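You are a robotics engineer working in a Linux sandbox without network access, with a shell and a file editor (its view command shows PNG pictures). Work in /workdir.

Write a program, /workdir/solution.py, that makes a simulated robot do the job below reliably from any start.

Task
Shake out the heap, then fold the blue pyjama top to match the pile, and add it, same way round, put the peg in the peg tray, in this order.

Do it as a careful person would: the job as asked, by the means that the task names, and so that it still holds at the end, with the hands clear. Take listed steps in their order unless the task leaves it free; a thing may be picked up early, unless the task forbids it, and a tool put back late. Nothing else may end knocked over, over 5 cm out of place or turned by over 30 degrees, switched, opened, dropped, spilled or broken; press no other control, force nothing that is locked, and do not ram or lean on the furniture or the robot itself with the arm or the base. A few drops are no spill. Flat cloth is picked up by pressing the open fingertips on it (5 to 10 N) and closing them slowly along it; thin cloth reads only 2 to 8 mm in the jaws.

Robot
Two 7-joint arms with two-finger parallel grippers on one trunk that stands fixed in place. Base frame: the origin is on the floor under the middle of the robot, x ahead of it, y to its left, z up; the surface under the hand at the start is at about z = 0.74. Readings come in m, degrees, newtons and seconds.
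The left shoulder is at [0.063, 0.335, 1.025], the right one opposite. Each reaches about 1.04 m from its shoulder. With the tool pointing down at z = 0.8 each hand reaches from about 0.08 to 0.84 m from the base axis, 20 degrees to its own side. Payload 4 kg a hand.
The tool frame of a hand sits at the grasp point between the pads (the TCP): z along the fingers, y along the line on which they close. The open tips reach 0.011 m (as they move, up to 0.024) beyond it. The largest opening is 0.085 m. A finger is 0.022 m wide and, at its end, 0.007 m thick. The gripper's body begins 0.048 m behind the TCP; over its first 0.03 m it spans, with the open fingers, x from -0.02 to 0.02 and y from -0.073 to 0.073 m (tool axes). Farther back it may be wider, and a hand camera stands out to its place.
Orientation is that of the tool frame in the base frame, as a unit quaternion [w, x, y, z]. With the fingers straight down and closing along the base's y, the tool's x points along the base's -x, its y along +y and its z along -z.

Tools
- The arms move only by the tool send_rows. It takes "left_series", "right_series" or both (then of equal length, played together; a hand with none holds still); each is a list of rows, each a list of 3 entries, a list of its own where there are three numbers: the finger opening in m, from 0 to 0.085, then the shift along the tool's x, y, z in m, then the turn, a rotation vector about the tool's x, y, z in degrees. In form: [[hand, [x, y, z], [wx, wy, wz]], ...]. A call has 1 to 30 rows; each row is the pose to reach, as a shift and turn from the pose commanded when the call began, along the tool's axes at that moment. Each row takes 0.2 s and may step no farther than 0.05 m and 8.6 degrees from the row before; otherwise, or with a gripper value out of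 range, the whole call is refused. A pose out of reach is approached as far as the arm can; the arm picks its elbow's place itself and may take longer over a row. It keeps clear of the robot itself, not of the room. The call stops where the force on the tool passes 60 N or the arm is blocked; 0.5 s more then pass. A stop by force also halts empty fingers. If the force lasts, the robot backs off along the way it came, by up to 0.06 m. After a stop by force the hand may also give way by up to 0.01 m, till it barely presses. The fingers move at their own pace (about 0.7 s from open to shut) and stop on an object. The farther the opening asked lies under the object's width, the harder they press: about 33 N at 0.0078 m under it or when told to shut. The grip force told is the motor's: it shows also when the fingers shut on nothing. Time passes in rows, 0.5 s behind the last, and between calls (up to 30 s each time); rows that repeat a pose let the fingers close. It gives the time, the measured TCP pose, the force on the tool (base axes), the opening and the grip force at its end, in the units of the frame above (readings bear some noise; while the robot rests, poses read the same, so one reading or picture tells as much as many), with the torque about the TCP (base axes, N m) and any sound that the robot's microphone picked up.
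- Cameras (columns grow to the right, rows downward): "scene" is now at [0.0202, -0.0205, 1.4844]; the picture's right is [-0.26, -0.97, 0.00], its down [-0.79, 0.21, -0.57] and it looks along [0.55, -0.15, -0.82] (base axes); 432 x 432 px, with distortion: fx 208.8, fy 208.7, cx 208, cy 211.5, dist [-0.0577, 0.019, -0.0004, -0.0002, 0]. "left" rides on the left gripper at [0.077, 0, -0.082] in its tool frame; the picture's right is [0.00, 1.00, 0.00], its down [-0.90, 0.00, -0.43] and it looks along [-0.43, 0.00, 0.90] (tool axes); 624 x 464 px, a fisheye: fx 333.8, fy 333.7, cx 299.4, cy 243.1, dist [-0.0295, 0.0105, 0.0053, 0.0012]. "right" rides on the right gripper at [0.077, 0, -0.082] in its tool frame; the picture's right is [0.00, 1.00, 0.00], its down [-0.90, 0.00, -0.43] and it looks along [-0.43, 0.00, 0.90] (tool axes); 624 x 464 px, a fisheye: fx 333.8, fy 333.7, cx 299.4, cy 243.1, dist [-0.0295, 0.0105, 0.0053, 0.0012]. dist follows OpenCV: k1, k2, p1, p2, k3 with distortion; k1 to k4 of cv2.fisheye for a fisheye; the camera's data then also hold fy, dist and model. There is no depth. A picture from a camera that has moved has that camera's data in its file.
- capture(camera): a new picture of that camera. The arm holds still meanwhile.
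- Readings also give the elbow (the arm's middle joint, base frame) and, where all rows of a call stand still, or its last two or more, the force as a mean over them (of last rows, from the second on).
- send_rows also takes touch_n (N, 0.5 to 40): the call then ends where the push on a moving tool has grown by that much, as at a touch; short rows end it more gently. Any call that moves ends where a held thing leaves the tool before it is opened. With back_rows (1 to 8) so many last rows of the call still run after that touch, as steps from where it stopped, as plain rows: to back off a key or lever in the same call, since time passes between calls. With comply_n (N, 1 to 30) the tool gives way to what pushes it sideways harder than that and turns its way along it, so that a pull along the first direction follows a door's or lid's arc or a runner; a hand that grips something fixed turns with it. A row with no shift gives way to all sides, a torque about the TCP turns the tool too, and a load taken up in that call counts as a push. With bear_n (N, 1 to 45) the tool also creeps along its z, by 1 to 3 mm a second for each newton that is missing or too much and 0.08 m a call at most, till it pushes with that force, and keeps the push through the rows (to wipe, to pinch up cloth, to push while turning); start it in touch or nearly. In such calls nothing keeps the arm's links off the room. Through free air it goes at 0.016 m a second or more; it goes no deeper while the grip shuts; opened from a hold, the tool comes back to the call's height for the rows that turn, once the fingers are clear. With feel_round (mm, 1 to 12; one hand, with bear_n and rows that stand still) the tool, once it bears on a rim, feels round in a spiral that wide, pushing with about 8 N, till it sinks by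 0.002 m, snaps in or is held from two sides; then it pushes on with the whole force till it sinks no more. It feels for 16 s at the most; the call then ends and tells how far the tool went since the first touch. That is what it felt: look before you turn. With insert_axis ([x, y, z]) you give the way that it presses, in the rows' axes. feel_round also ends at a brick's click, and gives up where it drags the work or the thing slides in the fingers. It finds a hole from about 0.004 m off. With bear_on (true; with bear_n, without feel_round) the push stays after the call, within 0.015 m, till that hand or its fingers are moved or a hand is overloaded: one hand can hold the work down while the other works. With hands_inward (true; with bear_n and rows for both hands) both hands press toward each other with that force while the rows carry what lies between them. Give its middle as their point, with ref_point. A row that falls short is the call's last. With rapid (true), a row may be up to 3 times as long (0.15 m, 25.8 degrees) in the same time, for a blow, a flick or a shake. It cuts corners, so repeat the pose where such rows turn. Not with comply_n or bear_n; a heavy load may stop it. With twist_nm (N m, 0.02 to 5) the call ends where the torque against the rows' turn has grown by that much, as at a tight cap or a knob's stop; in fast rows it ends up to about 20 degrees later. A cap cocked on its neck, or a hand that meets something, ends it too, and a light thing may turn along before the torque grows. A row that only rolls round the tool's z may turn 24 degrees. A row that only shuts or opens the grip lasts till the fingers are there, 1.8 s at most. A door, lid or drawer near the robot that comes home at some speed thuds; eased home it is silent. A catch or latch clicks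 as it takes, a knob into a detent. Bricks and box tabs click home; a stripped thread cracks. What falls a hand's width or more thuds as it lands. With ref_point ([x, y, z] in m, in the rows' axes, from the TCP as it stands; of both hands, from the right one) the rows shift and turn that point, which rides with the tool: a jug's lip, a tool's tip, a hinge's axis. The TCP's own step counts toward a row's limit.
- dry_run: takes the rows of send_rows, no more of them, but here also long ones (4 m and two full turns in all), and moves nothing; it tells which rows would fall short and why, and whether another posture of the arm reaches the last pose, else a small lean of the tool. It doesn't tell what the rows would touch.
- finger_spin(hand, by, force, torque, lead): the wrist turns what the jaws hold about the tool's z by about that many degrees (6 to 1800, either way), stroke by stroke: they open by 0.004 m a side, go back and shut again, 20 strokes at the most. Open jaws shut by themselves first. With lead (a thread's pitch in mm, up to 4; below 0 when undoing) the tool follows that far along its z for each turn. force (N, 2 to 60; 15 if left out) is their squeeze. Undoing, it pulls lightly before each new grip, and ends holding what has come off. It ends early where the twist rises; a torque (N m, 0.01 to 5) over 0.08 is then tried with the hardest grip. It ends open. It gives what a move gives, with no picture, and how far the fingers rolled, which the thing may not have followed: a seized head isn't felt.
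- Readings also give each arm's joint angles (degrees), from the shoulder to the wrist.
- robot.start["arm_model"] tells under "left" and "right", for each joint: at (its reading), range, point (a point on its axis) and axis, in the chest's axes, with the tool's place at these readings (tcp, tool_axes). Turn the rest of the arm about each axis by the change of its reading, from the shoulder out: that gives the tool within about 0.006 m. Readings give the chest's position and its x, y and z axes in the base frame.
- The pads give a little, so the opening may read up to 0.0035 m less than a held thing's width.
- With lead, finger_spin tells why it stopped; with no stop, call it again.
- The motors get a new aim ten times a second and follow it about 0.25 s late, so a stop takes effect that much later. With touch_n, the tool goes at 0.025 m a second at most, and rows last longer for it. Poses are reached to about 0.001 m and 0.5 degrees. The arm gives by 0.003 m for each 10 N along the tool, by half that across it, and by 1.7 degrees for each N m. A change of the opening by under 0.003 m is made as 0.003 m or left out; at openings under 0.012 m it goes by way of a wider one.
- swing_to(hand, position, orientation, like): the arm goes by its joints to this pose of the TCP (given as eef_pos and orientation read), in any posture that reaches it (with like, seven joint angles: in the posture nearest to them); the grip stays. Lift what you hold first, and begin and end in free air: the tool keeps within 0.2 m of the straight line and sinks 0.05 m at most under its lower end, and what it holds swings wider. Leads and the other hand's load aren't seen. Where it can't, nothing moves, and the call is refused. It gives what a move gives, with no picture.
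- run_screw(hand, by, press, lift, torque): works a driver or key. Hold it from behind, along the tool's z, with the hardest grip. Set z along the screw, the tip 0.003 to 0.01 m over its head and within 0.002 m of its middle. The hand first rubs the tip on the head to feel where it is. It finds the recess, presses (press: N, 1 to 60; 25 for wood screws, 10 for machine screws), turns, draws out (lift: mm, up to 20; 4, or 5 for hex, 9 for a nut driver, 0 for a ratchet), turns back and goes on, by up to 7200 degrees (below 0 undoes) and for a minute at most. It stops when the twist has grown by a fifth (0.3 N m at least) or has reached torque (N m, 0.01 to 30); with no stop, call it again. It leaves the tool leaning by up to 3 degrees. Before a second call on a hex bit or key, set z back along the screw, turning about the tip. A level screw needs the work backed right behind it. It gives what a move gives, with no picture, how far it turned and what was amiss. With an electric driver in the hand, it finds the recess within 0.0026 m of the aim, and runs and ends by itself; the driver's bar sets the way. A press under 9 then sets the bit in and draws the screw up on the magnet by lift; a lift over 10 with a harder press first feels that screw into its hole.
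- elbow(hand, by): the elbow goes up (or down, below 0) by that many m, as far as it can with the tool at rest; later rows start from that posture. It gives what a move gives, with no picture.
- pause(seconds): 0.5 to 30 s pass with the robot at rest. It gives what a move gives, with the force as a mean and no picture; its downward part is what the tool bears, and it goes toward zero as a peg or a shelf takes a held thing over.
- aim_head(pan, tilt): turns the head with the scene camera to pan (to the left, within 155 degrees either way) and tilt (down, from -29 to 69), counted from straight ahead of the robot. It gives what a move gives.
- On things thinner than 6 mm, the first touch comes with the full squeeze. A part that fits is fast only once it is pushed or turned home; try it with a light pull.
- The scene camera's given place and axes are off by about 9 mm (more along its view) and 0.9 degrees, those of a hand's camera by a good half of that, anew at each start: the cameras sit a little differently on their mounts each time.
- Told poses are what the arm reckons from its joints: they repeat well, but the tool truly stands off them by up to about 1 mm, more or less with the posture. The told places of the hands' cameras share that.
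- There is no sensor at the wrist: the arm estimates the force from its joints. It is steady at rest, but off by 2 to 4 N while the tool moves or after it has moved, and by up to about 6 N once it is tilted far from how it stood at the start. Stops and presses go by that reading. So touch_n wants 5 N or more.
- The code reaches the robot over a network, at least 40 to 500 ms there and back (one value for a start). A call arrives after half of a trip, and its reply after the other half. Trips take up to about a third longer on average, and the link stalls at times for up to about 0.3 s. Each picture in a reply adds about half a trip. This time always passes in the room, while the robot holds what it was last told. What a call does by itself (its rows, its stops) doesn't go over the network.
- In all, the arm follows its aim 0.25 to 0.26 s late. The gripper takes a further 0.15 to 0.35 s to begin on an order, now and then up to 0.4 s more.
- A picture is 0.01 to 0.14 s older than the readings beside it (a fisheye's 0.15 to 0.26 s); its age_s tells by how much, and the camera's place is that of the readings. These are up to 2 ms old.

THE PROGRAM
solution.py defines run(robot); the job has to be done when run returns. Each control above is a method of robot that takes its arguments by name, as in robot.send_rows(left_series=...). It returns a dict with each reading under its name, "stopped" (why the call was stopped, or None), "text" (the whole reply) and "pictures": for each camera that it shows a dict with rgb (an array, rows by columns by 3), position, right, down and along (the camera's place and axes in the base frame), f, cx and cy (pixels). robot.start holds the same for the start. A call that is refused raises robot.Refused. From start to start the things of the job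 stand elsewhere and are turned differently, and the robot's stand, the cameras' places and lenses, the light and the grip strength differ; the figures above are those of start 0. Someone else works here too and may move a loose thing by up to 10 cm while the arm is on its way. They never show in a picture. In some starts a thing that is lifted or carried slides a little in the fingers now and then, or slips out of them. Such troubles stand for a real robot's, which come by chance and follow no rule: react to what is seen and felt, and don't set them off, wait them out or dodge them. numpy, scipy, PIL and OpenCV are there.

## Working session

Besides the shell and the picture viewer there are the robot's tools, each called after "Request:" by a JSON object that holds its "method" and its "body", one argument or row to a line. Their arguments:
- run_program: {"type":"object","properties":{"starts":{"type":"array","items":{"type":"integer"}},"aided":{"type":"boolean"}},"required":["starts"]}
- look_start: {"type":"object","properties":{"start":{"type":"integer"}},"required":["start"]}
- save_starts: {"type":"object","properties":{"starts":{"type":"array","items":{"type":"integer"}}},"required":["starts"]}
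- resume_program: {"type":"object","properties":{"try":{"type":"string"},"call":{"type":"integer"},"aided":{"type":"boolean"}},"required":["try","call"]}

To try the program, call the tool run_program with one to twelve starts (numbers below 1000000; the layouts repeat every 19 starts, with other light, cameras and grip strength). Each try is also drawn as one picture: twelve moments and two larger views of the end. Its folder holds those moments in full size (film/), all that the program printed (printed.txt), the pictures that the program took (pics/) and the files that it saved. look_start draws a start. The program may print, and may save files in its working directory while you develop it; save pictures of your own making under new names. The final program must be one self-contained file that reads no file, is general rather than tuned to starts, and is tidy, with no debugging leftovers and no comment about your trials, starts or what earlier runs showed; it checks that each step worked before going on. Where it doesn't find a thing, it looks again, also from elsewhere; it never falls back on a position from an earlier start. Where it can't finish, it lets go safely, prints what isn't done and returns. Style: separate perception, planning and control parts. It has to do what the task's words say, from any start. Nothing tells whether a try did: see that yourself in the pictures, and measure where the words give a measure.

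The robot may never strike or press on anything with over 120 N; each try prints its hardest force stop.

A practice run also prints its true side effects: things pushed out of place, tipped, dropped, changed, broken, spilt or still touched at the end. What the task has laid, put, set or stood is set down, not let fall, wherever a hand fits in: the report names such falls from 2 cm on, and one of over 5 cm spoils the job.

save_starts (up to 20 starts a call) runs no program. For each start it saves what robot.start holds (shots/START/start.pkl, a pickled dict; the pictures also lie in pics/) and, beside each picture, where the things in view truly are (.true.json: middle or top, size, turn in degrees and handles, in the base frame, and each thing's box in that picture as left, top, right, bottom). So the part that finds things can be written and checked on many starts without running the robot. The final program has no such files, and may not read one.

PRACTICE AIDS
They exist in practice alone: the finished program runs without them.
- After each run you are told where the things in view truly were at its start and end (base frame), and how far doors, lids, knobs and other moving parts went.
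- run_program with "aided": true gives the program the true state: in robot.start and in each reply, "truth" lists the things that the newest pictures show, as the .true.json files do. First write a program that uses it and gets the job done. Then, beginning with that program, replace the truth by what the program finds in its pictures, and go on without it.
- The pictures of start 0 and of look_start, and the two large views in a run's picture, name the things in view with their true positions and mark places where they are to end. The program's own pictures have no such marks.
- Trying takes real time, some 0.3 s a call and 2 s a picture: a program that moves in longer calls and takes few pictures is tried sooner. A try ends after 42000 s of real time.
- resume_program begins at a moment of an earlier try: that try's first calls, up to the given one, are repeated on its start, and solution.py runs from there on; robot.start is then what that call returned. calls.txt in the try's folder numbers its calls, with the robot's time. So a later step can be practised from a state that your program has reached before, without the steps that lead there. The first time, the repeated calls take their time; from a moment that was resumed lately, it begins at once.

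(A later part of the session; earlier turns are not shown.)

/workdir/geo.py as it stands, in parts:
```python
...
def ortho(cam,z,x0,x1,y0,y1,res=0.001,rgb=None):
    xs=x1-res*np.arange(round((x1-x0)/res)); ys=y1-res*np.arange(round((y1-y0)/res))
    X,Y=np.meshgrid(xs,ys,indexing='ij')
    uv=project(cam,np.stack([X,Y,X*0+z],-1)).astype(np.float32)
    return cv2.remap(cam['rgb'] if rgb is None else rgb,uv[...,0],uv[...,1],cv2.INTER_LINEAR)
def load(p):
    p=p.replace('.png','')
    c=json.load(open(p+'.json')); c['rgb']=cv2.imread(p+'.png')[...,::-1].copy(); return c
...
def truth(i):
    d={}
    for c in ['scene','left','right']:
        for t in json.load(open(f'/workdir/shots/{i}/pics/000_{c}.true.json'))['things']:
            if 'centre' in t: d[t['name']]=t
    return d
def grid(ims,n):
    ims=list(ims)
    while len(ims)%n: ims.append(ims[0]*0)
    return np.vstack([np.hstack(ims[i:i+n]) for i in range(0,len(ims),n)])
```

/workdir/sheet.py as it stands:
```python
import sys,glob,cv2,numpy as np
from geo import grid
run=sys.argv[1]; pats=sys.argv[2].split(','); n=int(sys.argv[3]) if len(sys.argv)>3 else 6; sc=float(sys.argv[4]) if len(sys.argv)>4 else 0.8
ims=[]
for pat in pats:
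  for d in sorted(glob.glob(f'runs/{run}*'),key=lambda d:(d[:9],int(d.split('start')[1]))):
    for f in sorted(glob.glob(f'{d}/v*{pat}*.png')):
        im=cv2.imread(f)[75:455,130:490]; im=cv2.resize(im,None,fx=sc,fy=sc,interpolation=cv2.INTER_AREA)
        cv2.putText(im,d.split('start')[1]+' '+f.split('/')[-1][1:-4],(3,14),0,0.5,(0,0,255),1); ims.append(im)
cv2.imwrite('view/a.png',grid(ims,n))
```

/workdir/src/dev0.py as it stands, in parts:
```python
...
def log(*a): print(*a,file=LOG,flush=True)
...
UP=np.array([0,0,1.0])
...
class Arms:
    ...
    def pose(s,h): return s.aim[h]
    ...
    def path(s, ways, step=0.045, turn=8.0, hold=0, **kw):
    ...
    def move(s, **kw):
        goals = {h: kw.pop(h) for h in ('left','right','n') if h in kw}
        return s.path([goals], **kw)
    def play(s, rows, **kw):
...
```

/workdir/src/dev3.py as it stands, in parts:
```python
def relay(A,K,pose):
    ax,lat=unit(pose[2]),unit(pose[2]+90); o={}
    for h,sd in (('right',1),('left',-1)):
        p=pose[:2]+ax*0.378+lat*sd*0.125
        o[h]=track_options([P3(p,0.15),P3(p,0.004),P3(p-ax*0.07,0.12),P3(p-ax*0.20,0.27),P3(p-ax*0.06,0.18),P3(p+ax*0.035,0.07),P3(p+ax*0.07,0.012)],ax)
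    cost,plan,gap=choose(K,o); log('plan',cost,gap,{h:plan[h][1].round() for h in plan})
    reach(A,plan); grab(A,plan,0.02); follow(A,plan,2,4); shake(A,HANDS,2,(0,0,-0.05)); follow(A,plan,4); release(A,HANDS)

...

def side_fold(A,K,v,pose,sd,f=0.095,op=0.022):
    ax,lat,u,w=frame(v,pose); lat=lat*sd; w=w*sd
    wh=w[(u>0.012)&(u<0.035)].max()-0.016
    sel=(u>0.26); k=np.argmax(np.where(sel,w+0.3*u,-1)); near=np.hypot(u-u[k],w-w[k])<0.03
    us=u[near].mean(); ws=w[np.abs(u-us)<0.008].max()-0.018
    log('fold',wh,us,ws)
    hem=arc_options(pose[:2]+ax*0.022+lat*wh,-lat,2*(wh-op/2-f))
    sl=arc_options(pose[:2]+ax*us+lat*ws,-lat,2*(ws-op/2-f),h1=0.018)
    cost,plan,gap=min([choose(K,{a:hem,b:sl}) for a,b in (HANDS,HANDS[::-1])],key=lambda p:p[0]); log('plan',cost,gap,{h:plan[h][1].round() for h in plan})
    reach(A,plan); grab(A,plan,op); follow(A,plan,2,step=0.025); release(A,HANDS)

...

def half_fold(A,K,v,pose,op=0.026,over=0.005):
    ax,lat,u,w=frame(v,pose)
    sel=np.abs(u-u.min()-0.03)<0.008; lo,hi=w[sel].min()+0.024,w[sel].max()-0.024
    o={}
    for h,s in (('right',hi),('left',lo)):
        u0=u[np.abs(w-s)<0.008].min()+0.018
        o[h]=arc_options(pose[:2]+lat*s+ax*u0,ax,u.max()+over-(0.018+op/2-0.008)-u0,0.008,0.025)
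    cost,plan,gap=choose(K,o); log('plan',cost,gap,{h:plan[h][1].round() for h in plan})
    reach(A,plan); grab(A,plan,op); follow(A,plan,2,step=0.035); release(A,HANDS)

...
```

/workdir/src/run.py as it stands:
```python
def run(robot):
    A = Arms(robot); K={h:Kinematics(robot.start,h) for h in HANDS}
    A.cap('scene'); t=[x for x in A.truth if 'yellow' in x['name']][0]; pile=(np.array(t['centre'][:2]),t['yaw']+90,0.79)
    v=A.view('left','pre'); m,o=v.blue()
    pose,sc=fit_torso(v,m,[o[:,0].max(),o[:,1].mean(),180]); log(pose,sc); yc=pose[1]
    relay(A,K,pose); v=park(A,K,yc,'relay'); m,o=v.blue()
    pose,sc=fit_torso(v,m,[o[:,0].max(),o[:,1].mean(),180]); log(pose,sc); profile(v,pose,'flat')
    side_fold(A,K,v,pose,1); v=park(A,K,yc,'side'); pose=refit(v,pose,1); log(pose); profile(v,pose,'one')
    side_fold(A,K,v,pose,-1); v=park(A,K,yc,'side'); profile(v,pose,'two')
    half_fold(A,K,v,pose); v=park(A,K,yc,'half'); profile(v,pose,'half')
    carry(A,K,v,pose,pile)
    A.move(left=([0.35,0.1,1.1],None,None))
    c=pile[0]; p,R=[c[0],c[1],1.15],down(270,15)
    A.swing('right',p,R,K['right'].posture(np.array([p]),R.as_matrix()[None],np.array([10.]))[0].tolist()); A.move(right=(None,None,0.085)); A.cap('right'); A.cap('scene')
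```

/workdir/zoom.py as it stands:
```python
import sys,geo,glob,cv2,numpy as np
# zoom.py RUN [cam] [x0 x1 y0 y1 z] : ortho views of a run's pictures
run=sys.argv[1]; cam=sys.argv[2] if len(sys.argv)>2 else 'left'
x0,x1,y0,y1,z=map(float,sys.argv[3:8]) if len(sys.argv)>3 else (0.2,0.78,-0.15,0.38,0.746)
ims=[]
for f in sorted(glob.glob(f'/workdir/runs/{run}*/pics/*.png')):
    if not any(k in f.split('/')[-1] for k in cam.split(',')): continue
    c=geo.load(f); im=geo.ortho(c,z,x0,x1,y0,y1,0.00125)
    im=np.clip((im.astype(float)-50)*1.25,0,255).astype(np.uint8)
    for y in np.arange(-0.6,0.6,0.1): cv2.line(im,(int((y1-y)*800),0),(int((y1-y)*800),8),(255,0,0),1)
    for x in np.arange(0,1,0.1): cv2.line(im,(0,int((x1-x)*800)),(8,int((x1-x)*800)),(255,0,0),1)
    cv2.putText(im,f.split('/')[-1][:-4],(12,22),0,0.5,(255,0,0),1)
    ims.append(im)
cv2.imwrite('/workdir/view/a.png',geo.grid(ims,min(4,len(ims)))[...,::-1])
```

```bash
cd /workdir; ls runs/012*/pics; python3 zoom.py 012 left 0.15 0.72 -0.15 0.38 0.746; grep -v 'swing\|^#.*s t=\|off' runs/012_start0/log.txt | sed 's/np.float64//g; s/"name": "blue pyjama top", //' | cut -c1-330;  grep '^#[0-9]* 3 ' runs/012_start0/log.txt | cut -c1-220
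```

```text
053_scene.json
053_scene.png
054_scene.json
054_scene.png
055_left.json
055_left.png
074_left.json
074_left.png
088_left.json
088_left.png
102_left.json
102_left.png
#1 cap scene {"centre": [0.477, 0.11, 0.745], "corners": [[0.697, -0.043, 0.742], [0.703, 0.257, 0.753], [0.329, 0.272, 0.747], [0.33, -0.054, 0.756]], "top_z": 0.776, "own_corners": [[0.703, 0.248, 0.75], [0.697, -0.043, 0.742], [0.397, -0.051, 0.741], [0.404, 0.273, 0.741]], "lies_open": 0.9, "neck": [0.278, 0.114, 0.742]}
#2 cap left {"centre": [0.477, 0.11, 0.745], "corners": [[0.697, -0.043, 0.742], [0.703, 0.257, 0.753], [0.329, 0.272, 0.747], [0.33, -0.054, 0.756]], "top_z": 0.776, "own_corners": [[0.703, 0.248, 0.75], [0.697, -0.043, 0.742], [0.397, -0.051, 0.741], [0.404, 0.273, 0.741]], "lies_open": 0.9, "neck": [0.278, 0.114, 0.742]}
[  0.713   0.113 179.548] 1.0
plan 0.2117062755586561 0.07087437748908998 {'left': array([  32.,   12.,    3.,  121.,   13.,   53., -127.]), 'right': array([  49.,   24.,   -0.,  103.,    0.,   54., -140.])}
#15 cap left {"centre": [0.435, 0.033, 0.752], "corners": [[0.258, -0.07, 0.765], [0.598, -0.094, 0.744], [0.63, 0.214, 0.748], [0.255, 0.022, 0.749]], "top_z": 0.791, "own_corners": [[0.63, 0.214, 0.748], [0.598, -0.094, 0.744], [0.289, -0.071, 0.741], [0.383, 0.03, 0.741]], "lies_open": 0.53, "neck": [0.323, -0.021, 0.742]}
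[  0.665   0.075 190.377] 0.21428571428571427
flat u -0.004 0.436 [(0.03, (-0.149), (-0.005)), (0.13, (-0.13), (0.136)), (0.23, (-0.067), (0.106)), (0.3, (-0.054), (0.077)), (0.37, (-0.042), (0.092))]
fold -0.02134792561711478 0.3924282079261042 0.07620054056623571
plan 0.3142656609059284 0.055284325480461124 {'left': array([72., 27.,  5., 99., 12., 53., 95.]), 'right': array([ 26.,  60., -42.,  43.,  44.,  77., -44.])}
#26 cap left {"centre": [0.436, 0.033, 0.751], "corners": [[0.258, -0.074, 0.753], [0.601, -0.095, 0.744], [0.633, 0.213, 0.742], [0.237, 0.01, 0.746]], "top_z": 0.79, "own_corners": [[0.633, 0.213, 0.742], [0.601, -0.095, 0.744], [0.294, -0.07, 0.741], [0.383, 0.03, 0.741]], "lies_open": 0.55, "neck": [0.324, -0.022, 0.742]}
[  0.674   0.073 201.699]
one u -0.022 0.442 [(0.03, (-0.156), (-0.015)), (0.13, (-0.153), (0.126)), (0.23, (-0.122), (0.069)), (0.3, (-0.117), (0.023)), (0.37, (-0.118), (0.035))]
fold 0.14007053718419504 0.3947249020267003 0.09621340907384315
plan 0.0 0.13975693702697756 {'left': array([ 14.,  40.,   0.,  73.,  -0.,  67., -35.]), 'right': array([ 58.,  22.,  -0., 106.,   0.,  52., -37.])}
#37 cap left {"centre": [0.431, 0.036, 0.751], "corners": [[0.587, -0.102, 0.744], [0.642, 0.191, 0.754], [0.217, 0.027, 0.748], [0.256, -0.071, 0.748]], "top_z": 0.789, "own_corners": [[0.645, 0.183, 0.746], [0.587, -0.102, 0.744], [0.278, -0.057, 0.741], [0.379, 0.035, 0.741]], "lies_open": 0.53, "neck": [0.317, -0.014, 0.742]
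two u -0.026 0.448 [(0.03, (-0.126), (-0.023)), (0.13, (-0.146), (0.126)), (0.23, (-0.129), (0.072)), (0.3, (-0.13), (0.023)), (0.37, (-0.133), (0.016))]
plan 9.245404465539833 -0.005659718960523606 {'left': array([   8.,   41.,   -4.,   71.,   -9.,   61., -119.]), 'right': array([  29.,   76.,   -6.,    0.,  -18.,   99., -102.])}
#6 3 74s t=137.1 | L p[0.337,0.2362,0.7674] f[-0.6,-1.0,8.5] w0.0007 q[36,34,8,131,18,21,-135] | R p[0.3353,-0.0078,0.7659] f[-0.3,-0.6,7.7] w0.0046 q[50,40,1,111,0,29,-139]
#19 3 64s t=189.6 | L p[0.2896,-0.0721,0.7696] f[-3.7,4.7,7.0] w0.0046 q[71,42,5,106,17,31,88] | R p[0.638,0.0925,0.7664] f[-2.7,0.4,7.0] w0.0000 q[26,68,-36,52,46,60,-50]
#30 3 80s t=223.1 | L p[0.6033,0.1942,0.7663] f[-2.5,-1.9,7.1] w0.0049 q[14,51,1,82,-1,47,-35] | R p[0.2722,0.017,0.7678] f[-0.4,0.8,7.6] w0.0021 q[58,38,-1,114,1,28,-38] | stops so far: 1,the hardest at 79 N
```

View /workdir/view/a.png

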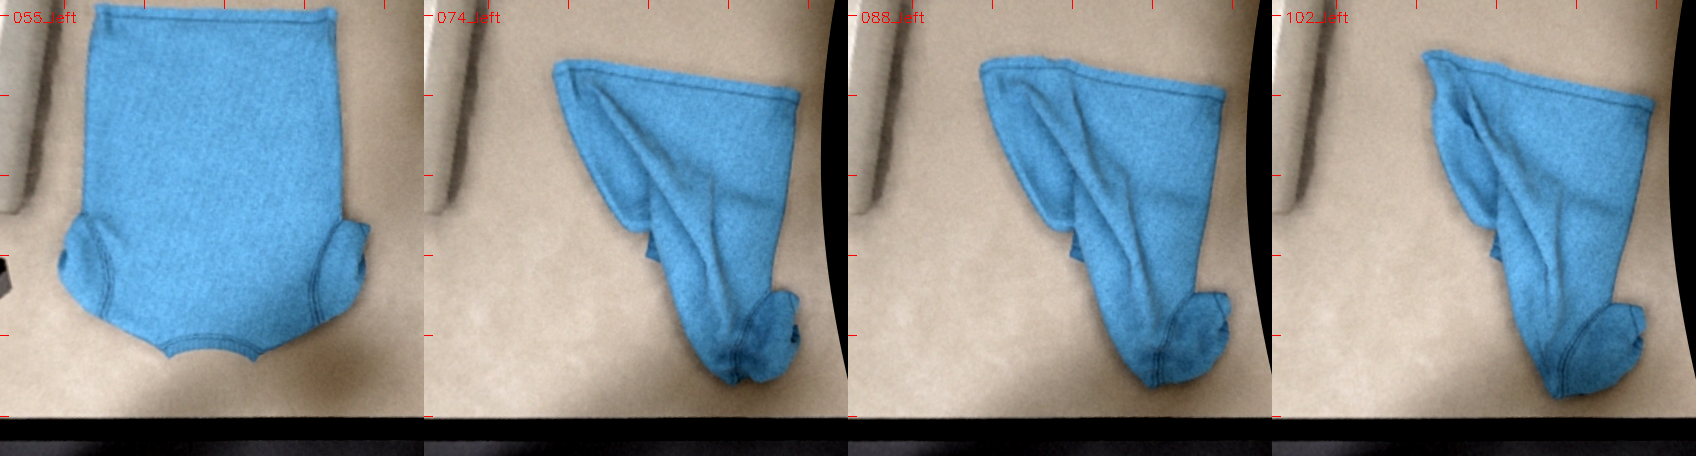

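```bash
cd /workdir && grep  '^#.*s t=\|off' runs/012_start0/log.txt | cut -c1-400 | sed -n '1,12p'; grep -B2 -A1 STOPPED runs/012_start0/log.txt | cut -c1-600
```

```text
#3 swing_to 7s t=118.6 | L p[0.3365,0.2367,0.916] f[-1.9,-0.9,1.3] w0.0851 q[33,12,5,121,12,53,-126] | R p[0.4207,-0.3998,1.0984] f[0.4,0.0,-0.4] w0.0847 q[-29,9,-21,88,3,84,28]
#4 swing_to 7s t=128.7 | L p[0.3366,0.2366,0.916] f[-1.2,-1.9,0.8] w0.0851 q[34,12,5,121,12,53,-126] | R p[0.3338,-0.008,0.9142] f[-0.6,-0.6,-2.8] w0.0847 q[49,24,-1,102,0,54,-140]
#5 5 8s t=130.9 | L p[0.3355,0.2364,0.7693] f[-3.2,-0.7,-1.7] w0.0203 q[35,34,7,131,18,22,-135] | R p[0.3341,-0.009,0.7679] f[-0.3,-0.8,-1.4] w0.0199 q[50,39,0,111,0,30,-139]
#6 3 74s t=137.1 | L p[0.337,0.2362,0.7674] f[-0.6,-1.0,8.5] w0.0007 q[36,34,8,131,18,21,-135] | R p[0.3353,-0.0078,0.7659] f[-0.3,-0.6,7.7] w0.0046 q[50,40,1,111,0,29,-139]
#7 9 31s t=140.5 | L p[0.5359,0.2368,1.0312] f[-3.3,0.1,-2.0] w0.0000 q[22,28,6,74,9,82,-108] | R p[0.5339,-0.0105,1.0294] f[-0.1,-0.2,-3.0] w0.0038 q[35,38,2,56,-1,87,-124]
   off left 0.0049 0.5
   off right 0.0046 0.2
#8 8 27s t=143.6 | L p[0.5361,0.2369,1.0312] f[-2.1,-1.5,-1.9] w0.0000 q[21,28,5,74,9,82,-108] | R p[0.5342,-0.0112,1.0278] f[0.5,0.6,-1.0] w0.0038 q[35,38,3,56,-2,86,-123]
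#9 10 32s t=147.2 | L p[0.2654,0.2375,0.7782] f[-1.7,-3.1,-0.8] w0.0000 q[42,30,7,141,21,18,-146] | R p[0.2641,-0.0075,0.7768] f[0.7,1.3,-1.2] w0.0038 q[58,35,0,118,-1,26,-147]
#10 1 15s t=148.9 | L p[0.2655,0.2375,0.7783] f[-1.7,-3.1,-0.8] w0.0301 q[42,30,7,141,21,18,-146] | R p[0.264,-0.0074,0.7768] f[0.5,1.2,-1.3] w0.0301 q[58,35,0,118,-1,26,-147]
#11 4 10s t=151.3 | L p[0.2661,0.2379,0.948] f[-0.8,0.0,-0.9] w0.0301 q[38,2,1,126,11,60,-133] | R p[0.2642,-0.0075,0.9459] f[-0.8,0.5,-1.7] w0.0301 q[57,17,0,107,0,57,-148]
#12 swing_to 7s t=161.1 | L p[0.266,0.2379,0.948] f[0.2,-0.6,-1.6] w0.0301 q[38,2,1,126,11,60,-133] | R p[0.4201,-0.3998,1.0994] f[1.5,1.1,-2.8] w0.0301 q[-22,8,-12,88,2,84,29]
#18 5 5s t=183.4 | L p[0.2884,-0.0728,0.7705] f[-1.7,3.4,-1.0] w0.0220 q[72,42,5,107,16,30,87] | R p[0.6357,0.0909,0.7705] f[-0.1,1.6,-0.5] w0.0220 q[26,68,-36,53,46,60,-50]
#19 3 64s t=189.6 | L p[0.2896,-0.0721,0.7696] f[-3.7,4.7,7.0] w0.0046 q[71,42,5,106,17,31,88] | R p[0.638,0.0925,0.7664] f[-2.7,0.4,7.0] w0.0000 q[26,68,-36,52,46,60,-50]
#20 16 17s t=191.2 | L p[0.2905,-0.0796,0.7697] f[-2.2,2.5,1.9] w0.0038 q[71,42,5,105,17,32,87] | R p[0.6464,0.086,0.7667] f[0.3,0.9,1.9] w0.0000 q[23,66,-35,58,45,53,-50] | stops so far: 1,the hardest at 79 N | stopped in row 5 (right hand): the force on the tool passed its limit at 79 N (the readings are from after the stop); the commanded pose is now the measured one | STOPPED stopped in row 5 (right hand): the force on the tool passed its limit at 79 N (the readings are from after the stop); the commanded pose is now the measured one
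   off left 0.0535 0.3
```

```bash
cd /workdir && cat >> src/dev3.py <<'EOF'

def grab(A,plan,opening,force=7):
    hands=list(plan)
    for k in range(3):
        A.path([{h:plan[h][0][1]+(opening,) for h in hands}],step=0.03)
        A.play({h:[A.pose(h)+(g,) for g in [opening]*2+[opening/2,0.0]] for h in hands},bear_n=force)
        hands=[h for h in hands if A.last[h+'_gripper_width']<0.0015]
        if not hands: return
        log('MISS',hands); opening+=0.008
        A.move(**{h:(A.pose(h)[0]+UP*0.025,None,None) for h in hands}); A.move(**{h:(None,None,opening) for h in hands})
    raise SystemExit
EOF
sed -i 's/grab(A,plan,0.02); follow(A,plan,2,4)/grab(A,plan,0.032); follow(A,plan,2,4)/; s/f=0.095,op=0.022/f=0.093,op=0.03/; s/max()-0.016$/max()-0.02/; s/ws=w\[np.abs(u-us)<0.008\].max()-0.018/ws=w[np.abs(u-us)<0.008].max()-0.022/; s/op=0.026,over/op=0.032,over/; s/min()+0.018$/min()+0.021/; s/(0.018+op\/2-0.008)/(0.021+op\/2-0.008)/' src/dev3.py
sed -i "s/profile(v,pose,'flat')/profile(v,pose,'flat'); assert sc>0.7/" src/run.py
cat src/dev0.py src/devmodel.py src/dev1.py src/dev2.py src/dev3.py src/run.py > solution.py
cat > lg.sh <<'EOF'
#!/bin/bash
for d in runs/$1*; do grep -v 'swing\|^#.*s t=\|off\|cap scene' $d/log.txt | sed 's/np.float64//g; s/"name": "blue pyjama top", //; s/"corners": \[[^"]*\]\], //' | cut -c1-260;  grep 'STOPPED\|out of reach' $d/log.txt | cut -c1-400; done
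EOF
chmod +x lg.sh
```

```text
(no output)
```

Request:
{"method": "resume_program", "body": {
  "try": "009_start0",
  "call": 34,
  "aided": true
}}

```text
start 0: the program ran to its end; ended at 359 s after 64 calls; force stops 0; side effects: none; picture: runs/013_start0/film.png
truly, at the start (base frame, m): blue pyjama top middle [0.447, 0.101, 0.772], its own corners (two of the hem, then the upper outer ends) [[0.526, 0.105, 0.741], [0.454, 0.097, 0.741], [0.398, 0.199, 0.741], [0.502, 0.024, 0.741]], the middle of its top edge [0.363, 0.123, 0.745], 20% lying open; peg middle [0.334, -0.508, 0.748], turned -99.0 degrees; peg tray top [0.687, -0.39, 0.744], turned -86.0 degrees; folded yellow pyjama top middle [0.373, -0.324, 0.779], turned -88.0 degrees; folded green pyjama top middle [0.371, -0.321, 0.758], turned -91.0 degrees; linen board middle [0.37, -0.321, 0.744], turned -89.0 degrees; peg tray middle [0.687, -0.39, 0.755], turned -86.0 degrees
truly, at the end (base frame, m): blue pyjama top middle [0.372, -0.332, 0.803], its own corners (two of the hem, then the upper outer ends) [[0.458, -0.22, 0.785], [0.469, -0.414, 0.798], [0.381, -0.374, 0.811], [0.385, -0.308, 0.806]], the middle of its top edge [0.482, -0.332, 0.791], 29% lying open; peg middle [0.334, -0.508, 0.748], turned -99.0 degrees; peg tray top [0.687, -0.39, 0.744], turned -86.0 degrees; folded yellow pyjama top middle [0.373, -0.324, 0.779], turned -88.0 degrees; folded green pyjama top middle [0.371, -0.321, 0.758], turned -91.0 degrees; linen board middle [0.37, -0.321, 0.744], turned -89.0 degrees
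```

```bash
cd /workdir; ls runs/013*/pics/*png | xargs -n1 basename | tr '\n' ' '; python3 zoom.py 013 left 0.15 0.72 -0.15 0.38 0.746; ./lg.sh 013;  grep '^#[0-9]* 4 .*w0.00' runs/013_start0/log.txt | sed 's/q\[[^]]*\]//g'
```

```text
053_scene.png 054_scene.png 055_left.png 074_left.png 088_left.png 102_left.png 116_left.png 124_scene.png 126_left.png 127_right.png 134_right.png 135_scene.png #2 cap left {"centre": [0.477, 0.11, 0.745], "top_z": 0.776, "own_corners": [[0.703, 0.248, 0.75], [0.697, -0.043, 0.742], [0.397, -0.051, 0.741], [0.404, 0.273, 0.741]], "lies_open": 0.9, "neck": [0.278, 0.114, 0.742]}
[  0.713   0.113 179.548] 1.0
plan 0.2117062755586561 0.07087437748908998 {'left': array([  32.,   12.,    3.,  121.,   13.,   53., -127.]), 'right': array([  49.,   24.,   -0.,  103.,    0.,   54., -140.])}
#15 cap left {"centre": [0.396, 0.111, 0.745], "top_z": 0.778, "own_corners": [[0.624, 0.253, 0.75], [0.614, -0.057, 0.744], [0.291, -0.079, 0.741], [0.309, 0.292, 0.741]], "lies_open": 0.91, "neck": [0.209, 0.118, 0.742]}
[  0.635   0.107 178.239] 0.8660714285714286
flat u 0.005 0.442 [(0.03, (-0.158), (0.158)), (0.13, (-0.159), (0.161)), (0.23, (-0.16), (0.16)), (0.3, (-0.196), (0.2)), (0.37, (-0.194), (0.192))]
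fold 0.1396135087954193 0.33828472770408363 0.1831840063796117
plan 0.05219389373157674 0.048807799816131585 {'left': array([ 34.,  55.,   1.,  42.,  -1.,  82., -31.]), 'right': array([ 48.,  16.,  -1., 115.,   0.,  49., -51.])}
#26 cap left {"centre": [0.399, 0.128, 0.746], "top_z": 0.772, "own_corners": [[0.632, 0.238, 0.751], [0.617, 0.041, 0.766], [0.303, 0.073, 0.749], [0.314, 0.294, 0.741]], "lies_open": 0.74, "neck": [0.205, 0.117, 0.742]}
[  0.636   0.099 178.017]
one u -0.001 0.447 [(0.03, (-0.152), (0.102)), (0.13, (-0.157), (0.098)), (0.23, (-0.163), (0.093)), (0.3, (-0.205), (0.089)), (0.37, (-0.199), (0.09))]
fold 0.13239283060318607 0.3448307125640284 0.1894833190484282
plan 1.4413081672159795 0.005749289393424985 {'left': array([-16.,  41., -46.,  87.,  40.,  56., 141.]), 'right': array([ 69.,  59.,   1.,  35.,  -1.,  86., 109.])}
#37 cap left {"centre": [0.401, 0.112, 0.748], "top_z": 0.774, "own_corners": [[0.63, 0.185, 0.77], [0.622, 0.057, 0.765], [0.307, 0.076, 0.749], [0.312, 0.149, 0.758]], "lies_open": 0.55, "neck": [0.209, 0.122, 0.742]}
two u -0.003 0.443 [(0.03, (-0.106), (0.09)), (0.13, (-0.107), (0.09)), (0.23, (-0.105), (0.087)), (0.3, (-0.103), (0.085)), (0.37, (-0.102), (0.084))]
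plan 0.550611183927745 0.03831234514713288 {'left': array([  23.,   46.,    4.,   63.,    9.,   75., -111.]), 'right': array([  27.,   49.,   -3.,   57.,   -9.,   69., -118.])}
#48 cap left {"centre": [0.307, 0.114, 0.754], "top_z": 0.783, "own_corners": [[0.187, 0.214, 0.748], [0.183, 0.063, 0.749], [0.314, 0.075, 0.749], [0.318, 0.143, 0.754]], "lies_open": 0.29, "neck": [0.214, 0.117, 0.742]}
half u 0.231 0.458 [(0.23, (-0.103), (0.081)), (0.3, (-0.111), (0.085)), (0.37, (-0.108), (0.088))]
carry -0.0801771928360731 0.05805268104863105 {'right': array([0.39 , 0.049]), 'left': array([0.396, 0.187])} 0.23091970159378955 0.4578918263580401
plan 1.7215010738242023 0.06726806163787842 {'left': array([ -8.,  18., -11., 119., -29.,  47., 110.]), 'right': array([  40.,   28.,   -5.,   97.,   -9.,   47., -131.])}
#56 cap left {"centre": [0.372, -0.332, 0.803], "top_z": 0.828, "own_corners": [[0.458, -0.22, 0.786], [0.468, -0.413, 0.799], [0.379, -0.375, 0.81], [0.384, -0.307, 0.806]], "lies_open": 0.28, "neck": [0.481, -0.331, 0.791]}
#57 cap right {"centre": [0.372, -0.332, 0.803], "top_z": 0.828, "own_corners": [[0.458, -0.22, 0.786], [0.468, -0.413, 0.799], [0.379, -0.375, 0.81], [0.384, -0.307, 0.806]], "lies_open": 0.28, "neck": [0.481, -0.331, 0.791]}
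#63 cap right {"centre": [0.372, -0.332, 0.803], "top_z": 0.824, "own_corners": [[0.458, -0.22, 0.785], [0.469, -0.414, 0.798], [0.381, -0.374, 0.811], [0.385, -0.308, 0.806]], "lies_open": 0.29, "neck": [0.482, -0.332, 0.791]}
#6 4 108s t=138.4 | L p[0.3356,0.2365,0.7677] f[-3.0,-1.2,8.9] w0.0056  | R p[0.3347,-0.0072,0.7663] f[1.4,-1.6,8.0] w0.0059 
#19 4 107s t=192.0 | L p[0.6115,-0.0321,0.7665] f[-2.7,1.5,7.2] w0.0056  | R p[0.2926,-0.0642,0.7669] f[-0.9,0.2,6.0] w0.0059 
#30 4 106s t=231.9 | L p[0.6168,0.2297,0.7677] f[-1.6,-0.2,5.8] w0.0053  | R p[0.299,0.3019,0.7671] f[-0.5,-0.8,6.3] w0.0053 
#41 4 88s t=279.9 | L p[0.6219,0.1791,0.7695] f[-2.7,1.7,7.4] w0.0038  | R p[0.607,0.0322,0.769] f[-1.0,1.0,7.7] w0.0035 
#52 4 73s t=330.6 | L p[0.3965,0.1919,0.7725] f[-2.0,2.2,6.7] w0.0038  | R p[0.3909,0.0482,0.7725] f[-0.4,0.2,6.7] w0.0056 
```

View /workdir/view/a.png

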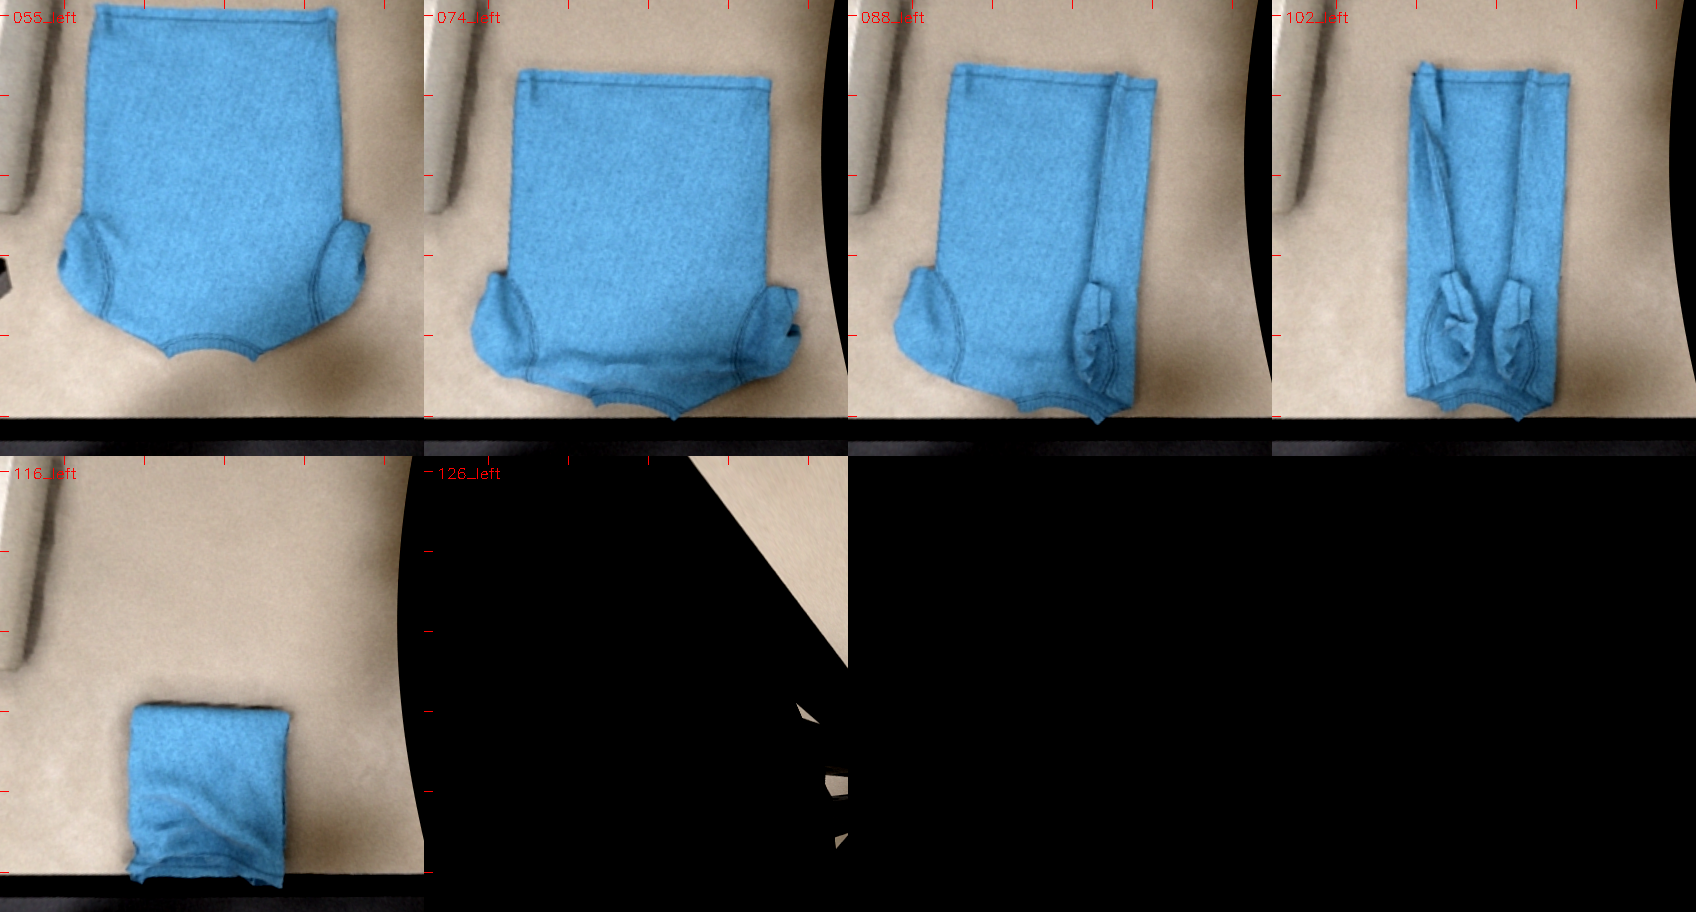

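```bash
cd /workdir && python3 - <<'EOF'
import geo,cv2,numpy as np
d='runs/013_start0/pics/'
c=geo.load(d+'134_right.png'); a=geo.ortho(c,0.80,0.2,0.55,-0.5,-0.15,0.00075)[:464]
ims=[a]+[geo.load(d+n)['rgb'] for n in ('126_left.png','127_right.png')]
cv2.imwrite('view/a.png',np.hstack(ims)[...,::-1])
EOF
```

```text
(no output)
```

View /workdir/view/a.png

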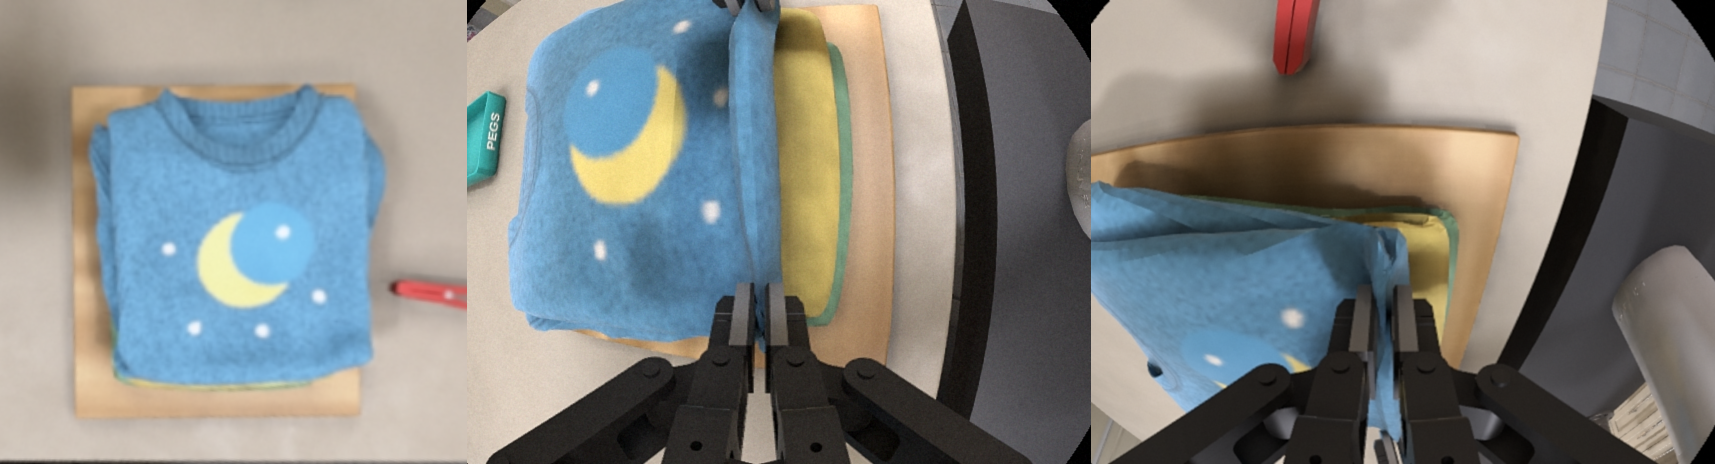

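```bash
cd /workdir && ls runs/00[678]*/v*png | xargs -n1 basename | sort | uniq -c; python3 sheet.py '00[678]' _ 8 0.6; sed -n '/^def run/,$p' runs/006_start0/solution.py
```

```text
      6 v01_heap.png
      2 v01_pre.png
      2 v02_flat.png
      6 v02_line.png
      6 v03_flat.png
def run(robot):
    A = Arms(robot)
    t = [x for x in robot.start['truth'] if 'blue' in x['name']][0]
    c = np.array(t['centre']); yc=c[1]; x0=c[0]-0.26
    var=int(robot.start['left_eef_pos'][2]*1e4)%2
    A.swing('right',[0.42,-0.4,1.1],down(200),[0,15,0,90,0,75,-20])
    A.swing('left',[0.46,yc-0.02,1.22],down(90,20),[20,5,0,75,0,85,70])
    v=A.view('left','heap'); m,o=v.blue(); T=tips(o); cen=o.mean(0)
    log(T)
    k=np.array(t['own_corners'][2]); sg=np.sign(k[1]-c[1])
    p=k[:2]+sg*np.array([-0.012,-0.02])
    pinch(A,{'left':(p,closing_yaw('left',[0.8,0.6]))},slow=var)
    A.path([dict(left=([p[0],p[1],0.9],None,None)),dict(left=([0.6,yc,1.33],180,None))])
    shake(A,['left'])
    A.path([dict(left=([x0+0.58,yc,1.22],180,None)),dict(left=([x0+0.4,yc,1.0],180,None)),dict(left=([x0+0.07,yc,0.78],180,None))])
    A.move(left=(None,None,0.04))
    v=look(A,yc,'line'); m,o=v.blue(); T=tips(o); log(T)
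    P=[]
    for i in (2,3):
        k=np.array(A.top['own_corners'][i][:2]); mm=cv2.erode(m,np.ones((9,9),np.uint8)); pts=v.world(np.argwhere(mm)[:,::-1])
        q=pts[np.linalg.norm(pts-k,axis=1)<0.035].mean(0); P.append(q)
    pinch(A,{'right':(P[0],closing_yaw('right',[0,1])),'left':(P[1],closing_yaw('left',[0,1]))},slow=var)
    d=np.linalg.norm(P[0]-P[1])*0.9; xm=(P[0][0]+P[1][0])/2
    ways=[dict(left=([xm+d/2,P[1][1],1.0],180,None),right=([xm-d/2,P[0][1],1.0],180,None))]
    for a in (30,60,90):
        u=np.array([np.cos(np.radians(a)),np.sin(np.radians(a)),0])*d/2; mid=np.array([xm+0.1*a/90,yc,1.1+0.1*a/90])
        ways.append(dict(left=(mid+u,180+a*0.6,None),right=(mid-u,180+a*0.6,None)))
    A.path(ways)
    A.call('aim_head',pan=10,tilt=40)
    d=stretch(A,0.5)-0.01
    A.cap('scene')
    shake(A,HANDS)
    A.cap('scene')
    A.path([two(yc,x0+0.52,1.13,d,234,234),two(yc,x0+0.35,0.98,d,234,234),two(yc,x0+0.07,0.775,d,234,234)])
    A.move(left=(None,None,0.04),right=(None,None,0.04))
    v=look(A,yc,'flat')
```

View /workdir/view/a.png

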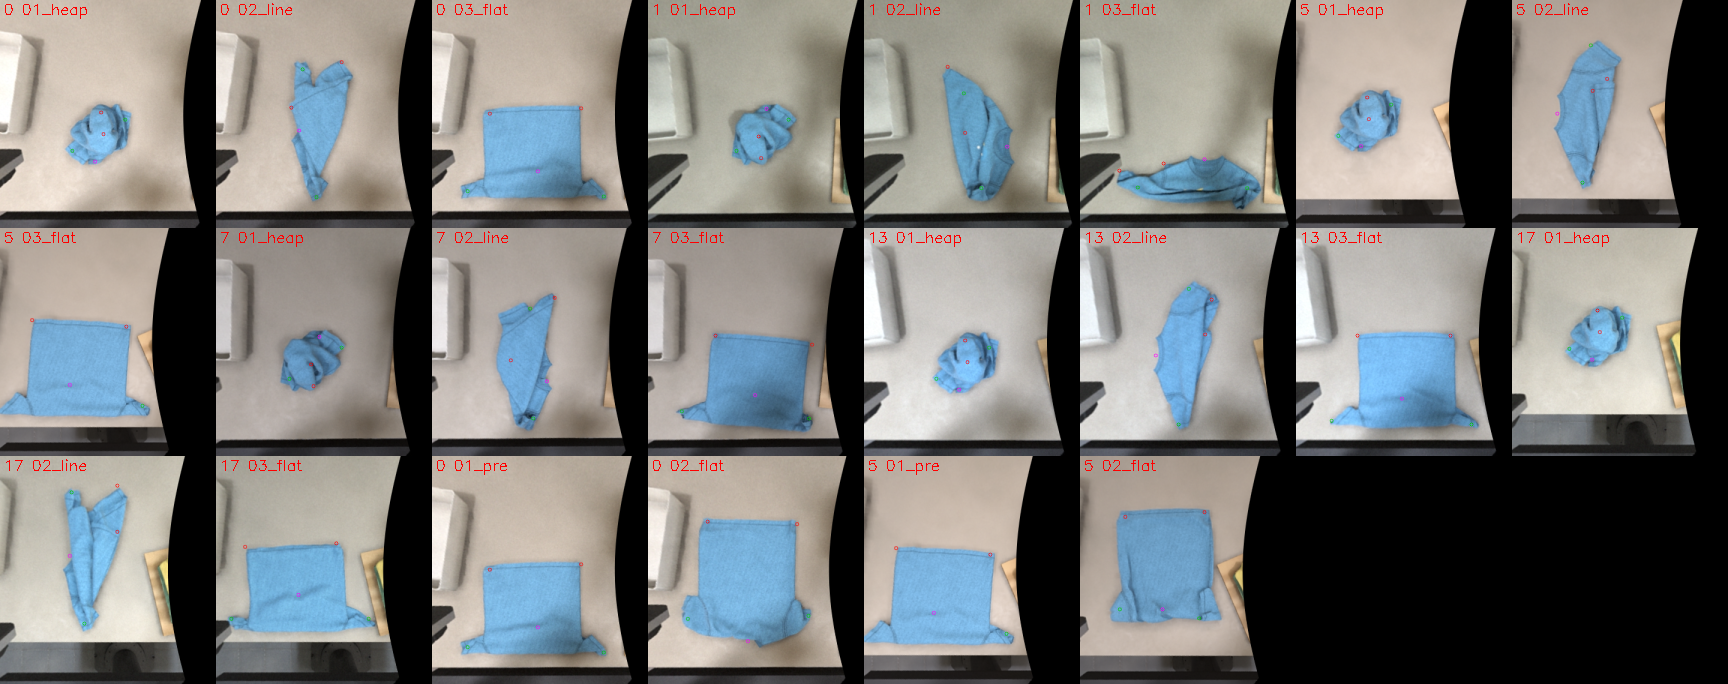

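```bash
cd /workdir && cat > /tmp/e.py <<'EOF'
import sys; sys.path[:0]=['/workdir']
import geo,glob,cv2,numpy as np
ims=[];ed=[]
for d in sorted(glob.glob('/workdir/runs/006*')):
    f=sorted(glob.glob(d+'/pics/*left.png'))[0]
    c=geo.load(f); im=geo.ortho(c,0.74,0.1,1.1,-0.3,0.7,0.002)
    g=cv2.GaussianBlur(np.log(im.astype(np.float32)+8),(0,0),1.2)
    m=np.sqrt(cv2.Sobel(g,-1,1,0)**2+cv2.Sobel(g,-1,0,1)**2).max(2)/8
    ims.append(cv2.resize(im,(290,290),interpolation=cv2.INTER_AREA)); e=np.zeros_like(im); e[m>0.008]=80; e[m>0.015]=160; e[m>0.03]=255; ed.append(cv2.resize(e,(290,290),interpolation=cv2.INTER_AREA))
cv2.imwrite('/workdir/view/a.png',geo.grid(ims+ed,6)[...,::-1])
for i in range(19):
    t=geo.truth(i); b=t['linen board']; h=t['blue pyjama top']['centre']; tub=t.get('washing tub')
    def corners(b):
        a=np.radians(b['yaw']); R=np.array([[np.cos(a),-np.sin(a)],[np.sin(a),np.cos(a)]]); return np.array(b['centre'][:2])+np.array([(x,y) for x in(-.5,.5) for y in (-.5,.5)])*b['size'][:2]@R.T
    k=corners(b); k=k[k[:,1].argmax()]
    s='%d heap %s board-left corner %s'%(i,h[:2],k.round(3))
    if tub: q=corners(tub); s+=' tub right corners %s size %s'%(q[q[:,1].argsort()[:2]].round(3).tolist(),tub['size'])
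    print(s)
EOF
python3 /tmp/e.py
```

```text
0 heap [0.447, 0.101] board-left corner [ 0.508 -0.199]
1 heap [0.453, 0.069] board-left corner [ 0.225 -0.162]
2 heap [0.453, 0.119] board-left corner [ 0.536 -0.069]
3 heap [0.453, 0.069] board-left corner [ 0.534 -0.102]
4 heap [0.453, 0.019] board-left corner [ 0.24  -0.202]
5 heap [0.497, 0.201] board-left corner [0.539 0.   ]
6 heap [0.503, 0.019] board-left corner [ 0.349 -0.135]
7 heap [0.453, 0.119] board-left corner [ 0.298 -0.134]
8 heap [0.503, 0.119] board-left corner [ 0.619 -0.118]
9 heap [0.447, 0.051] board-left corner [ 0.259 -0.1  ]
10 heap [0.497, 0.101] board-left corner [ 0.559 -0.067]
11 heap [0.497, 0.151] board-left corner [ 0.348 -0.011]
12 heap [0.447, 0.101] board-left corner [ 0.506 -0.064]
13 heap [0.447, 0.101] board-left corner [ 0.519 -0.124]
14 heap [0.447, 0.101] board-left corner [ 0.485 -0.083]
15 heap [0.547, 0.051] board-left corner [ 0.625 -0.137]
16 heap [0.453, 0.069] board-left corner [ 0.215 -0.224]
17 heap [0.547, 0.151] board-left corner [ 0.584 -0.031]
18 heap [0.447, 0.101] board-left corner [ 0.478 -0.054]
```

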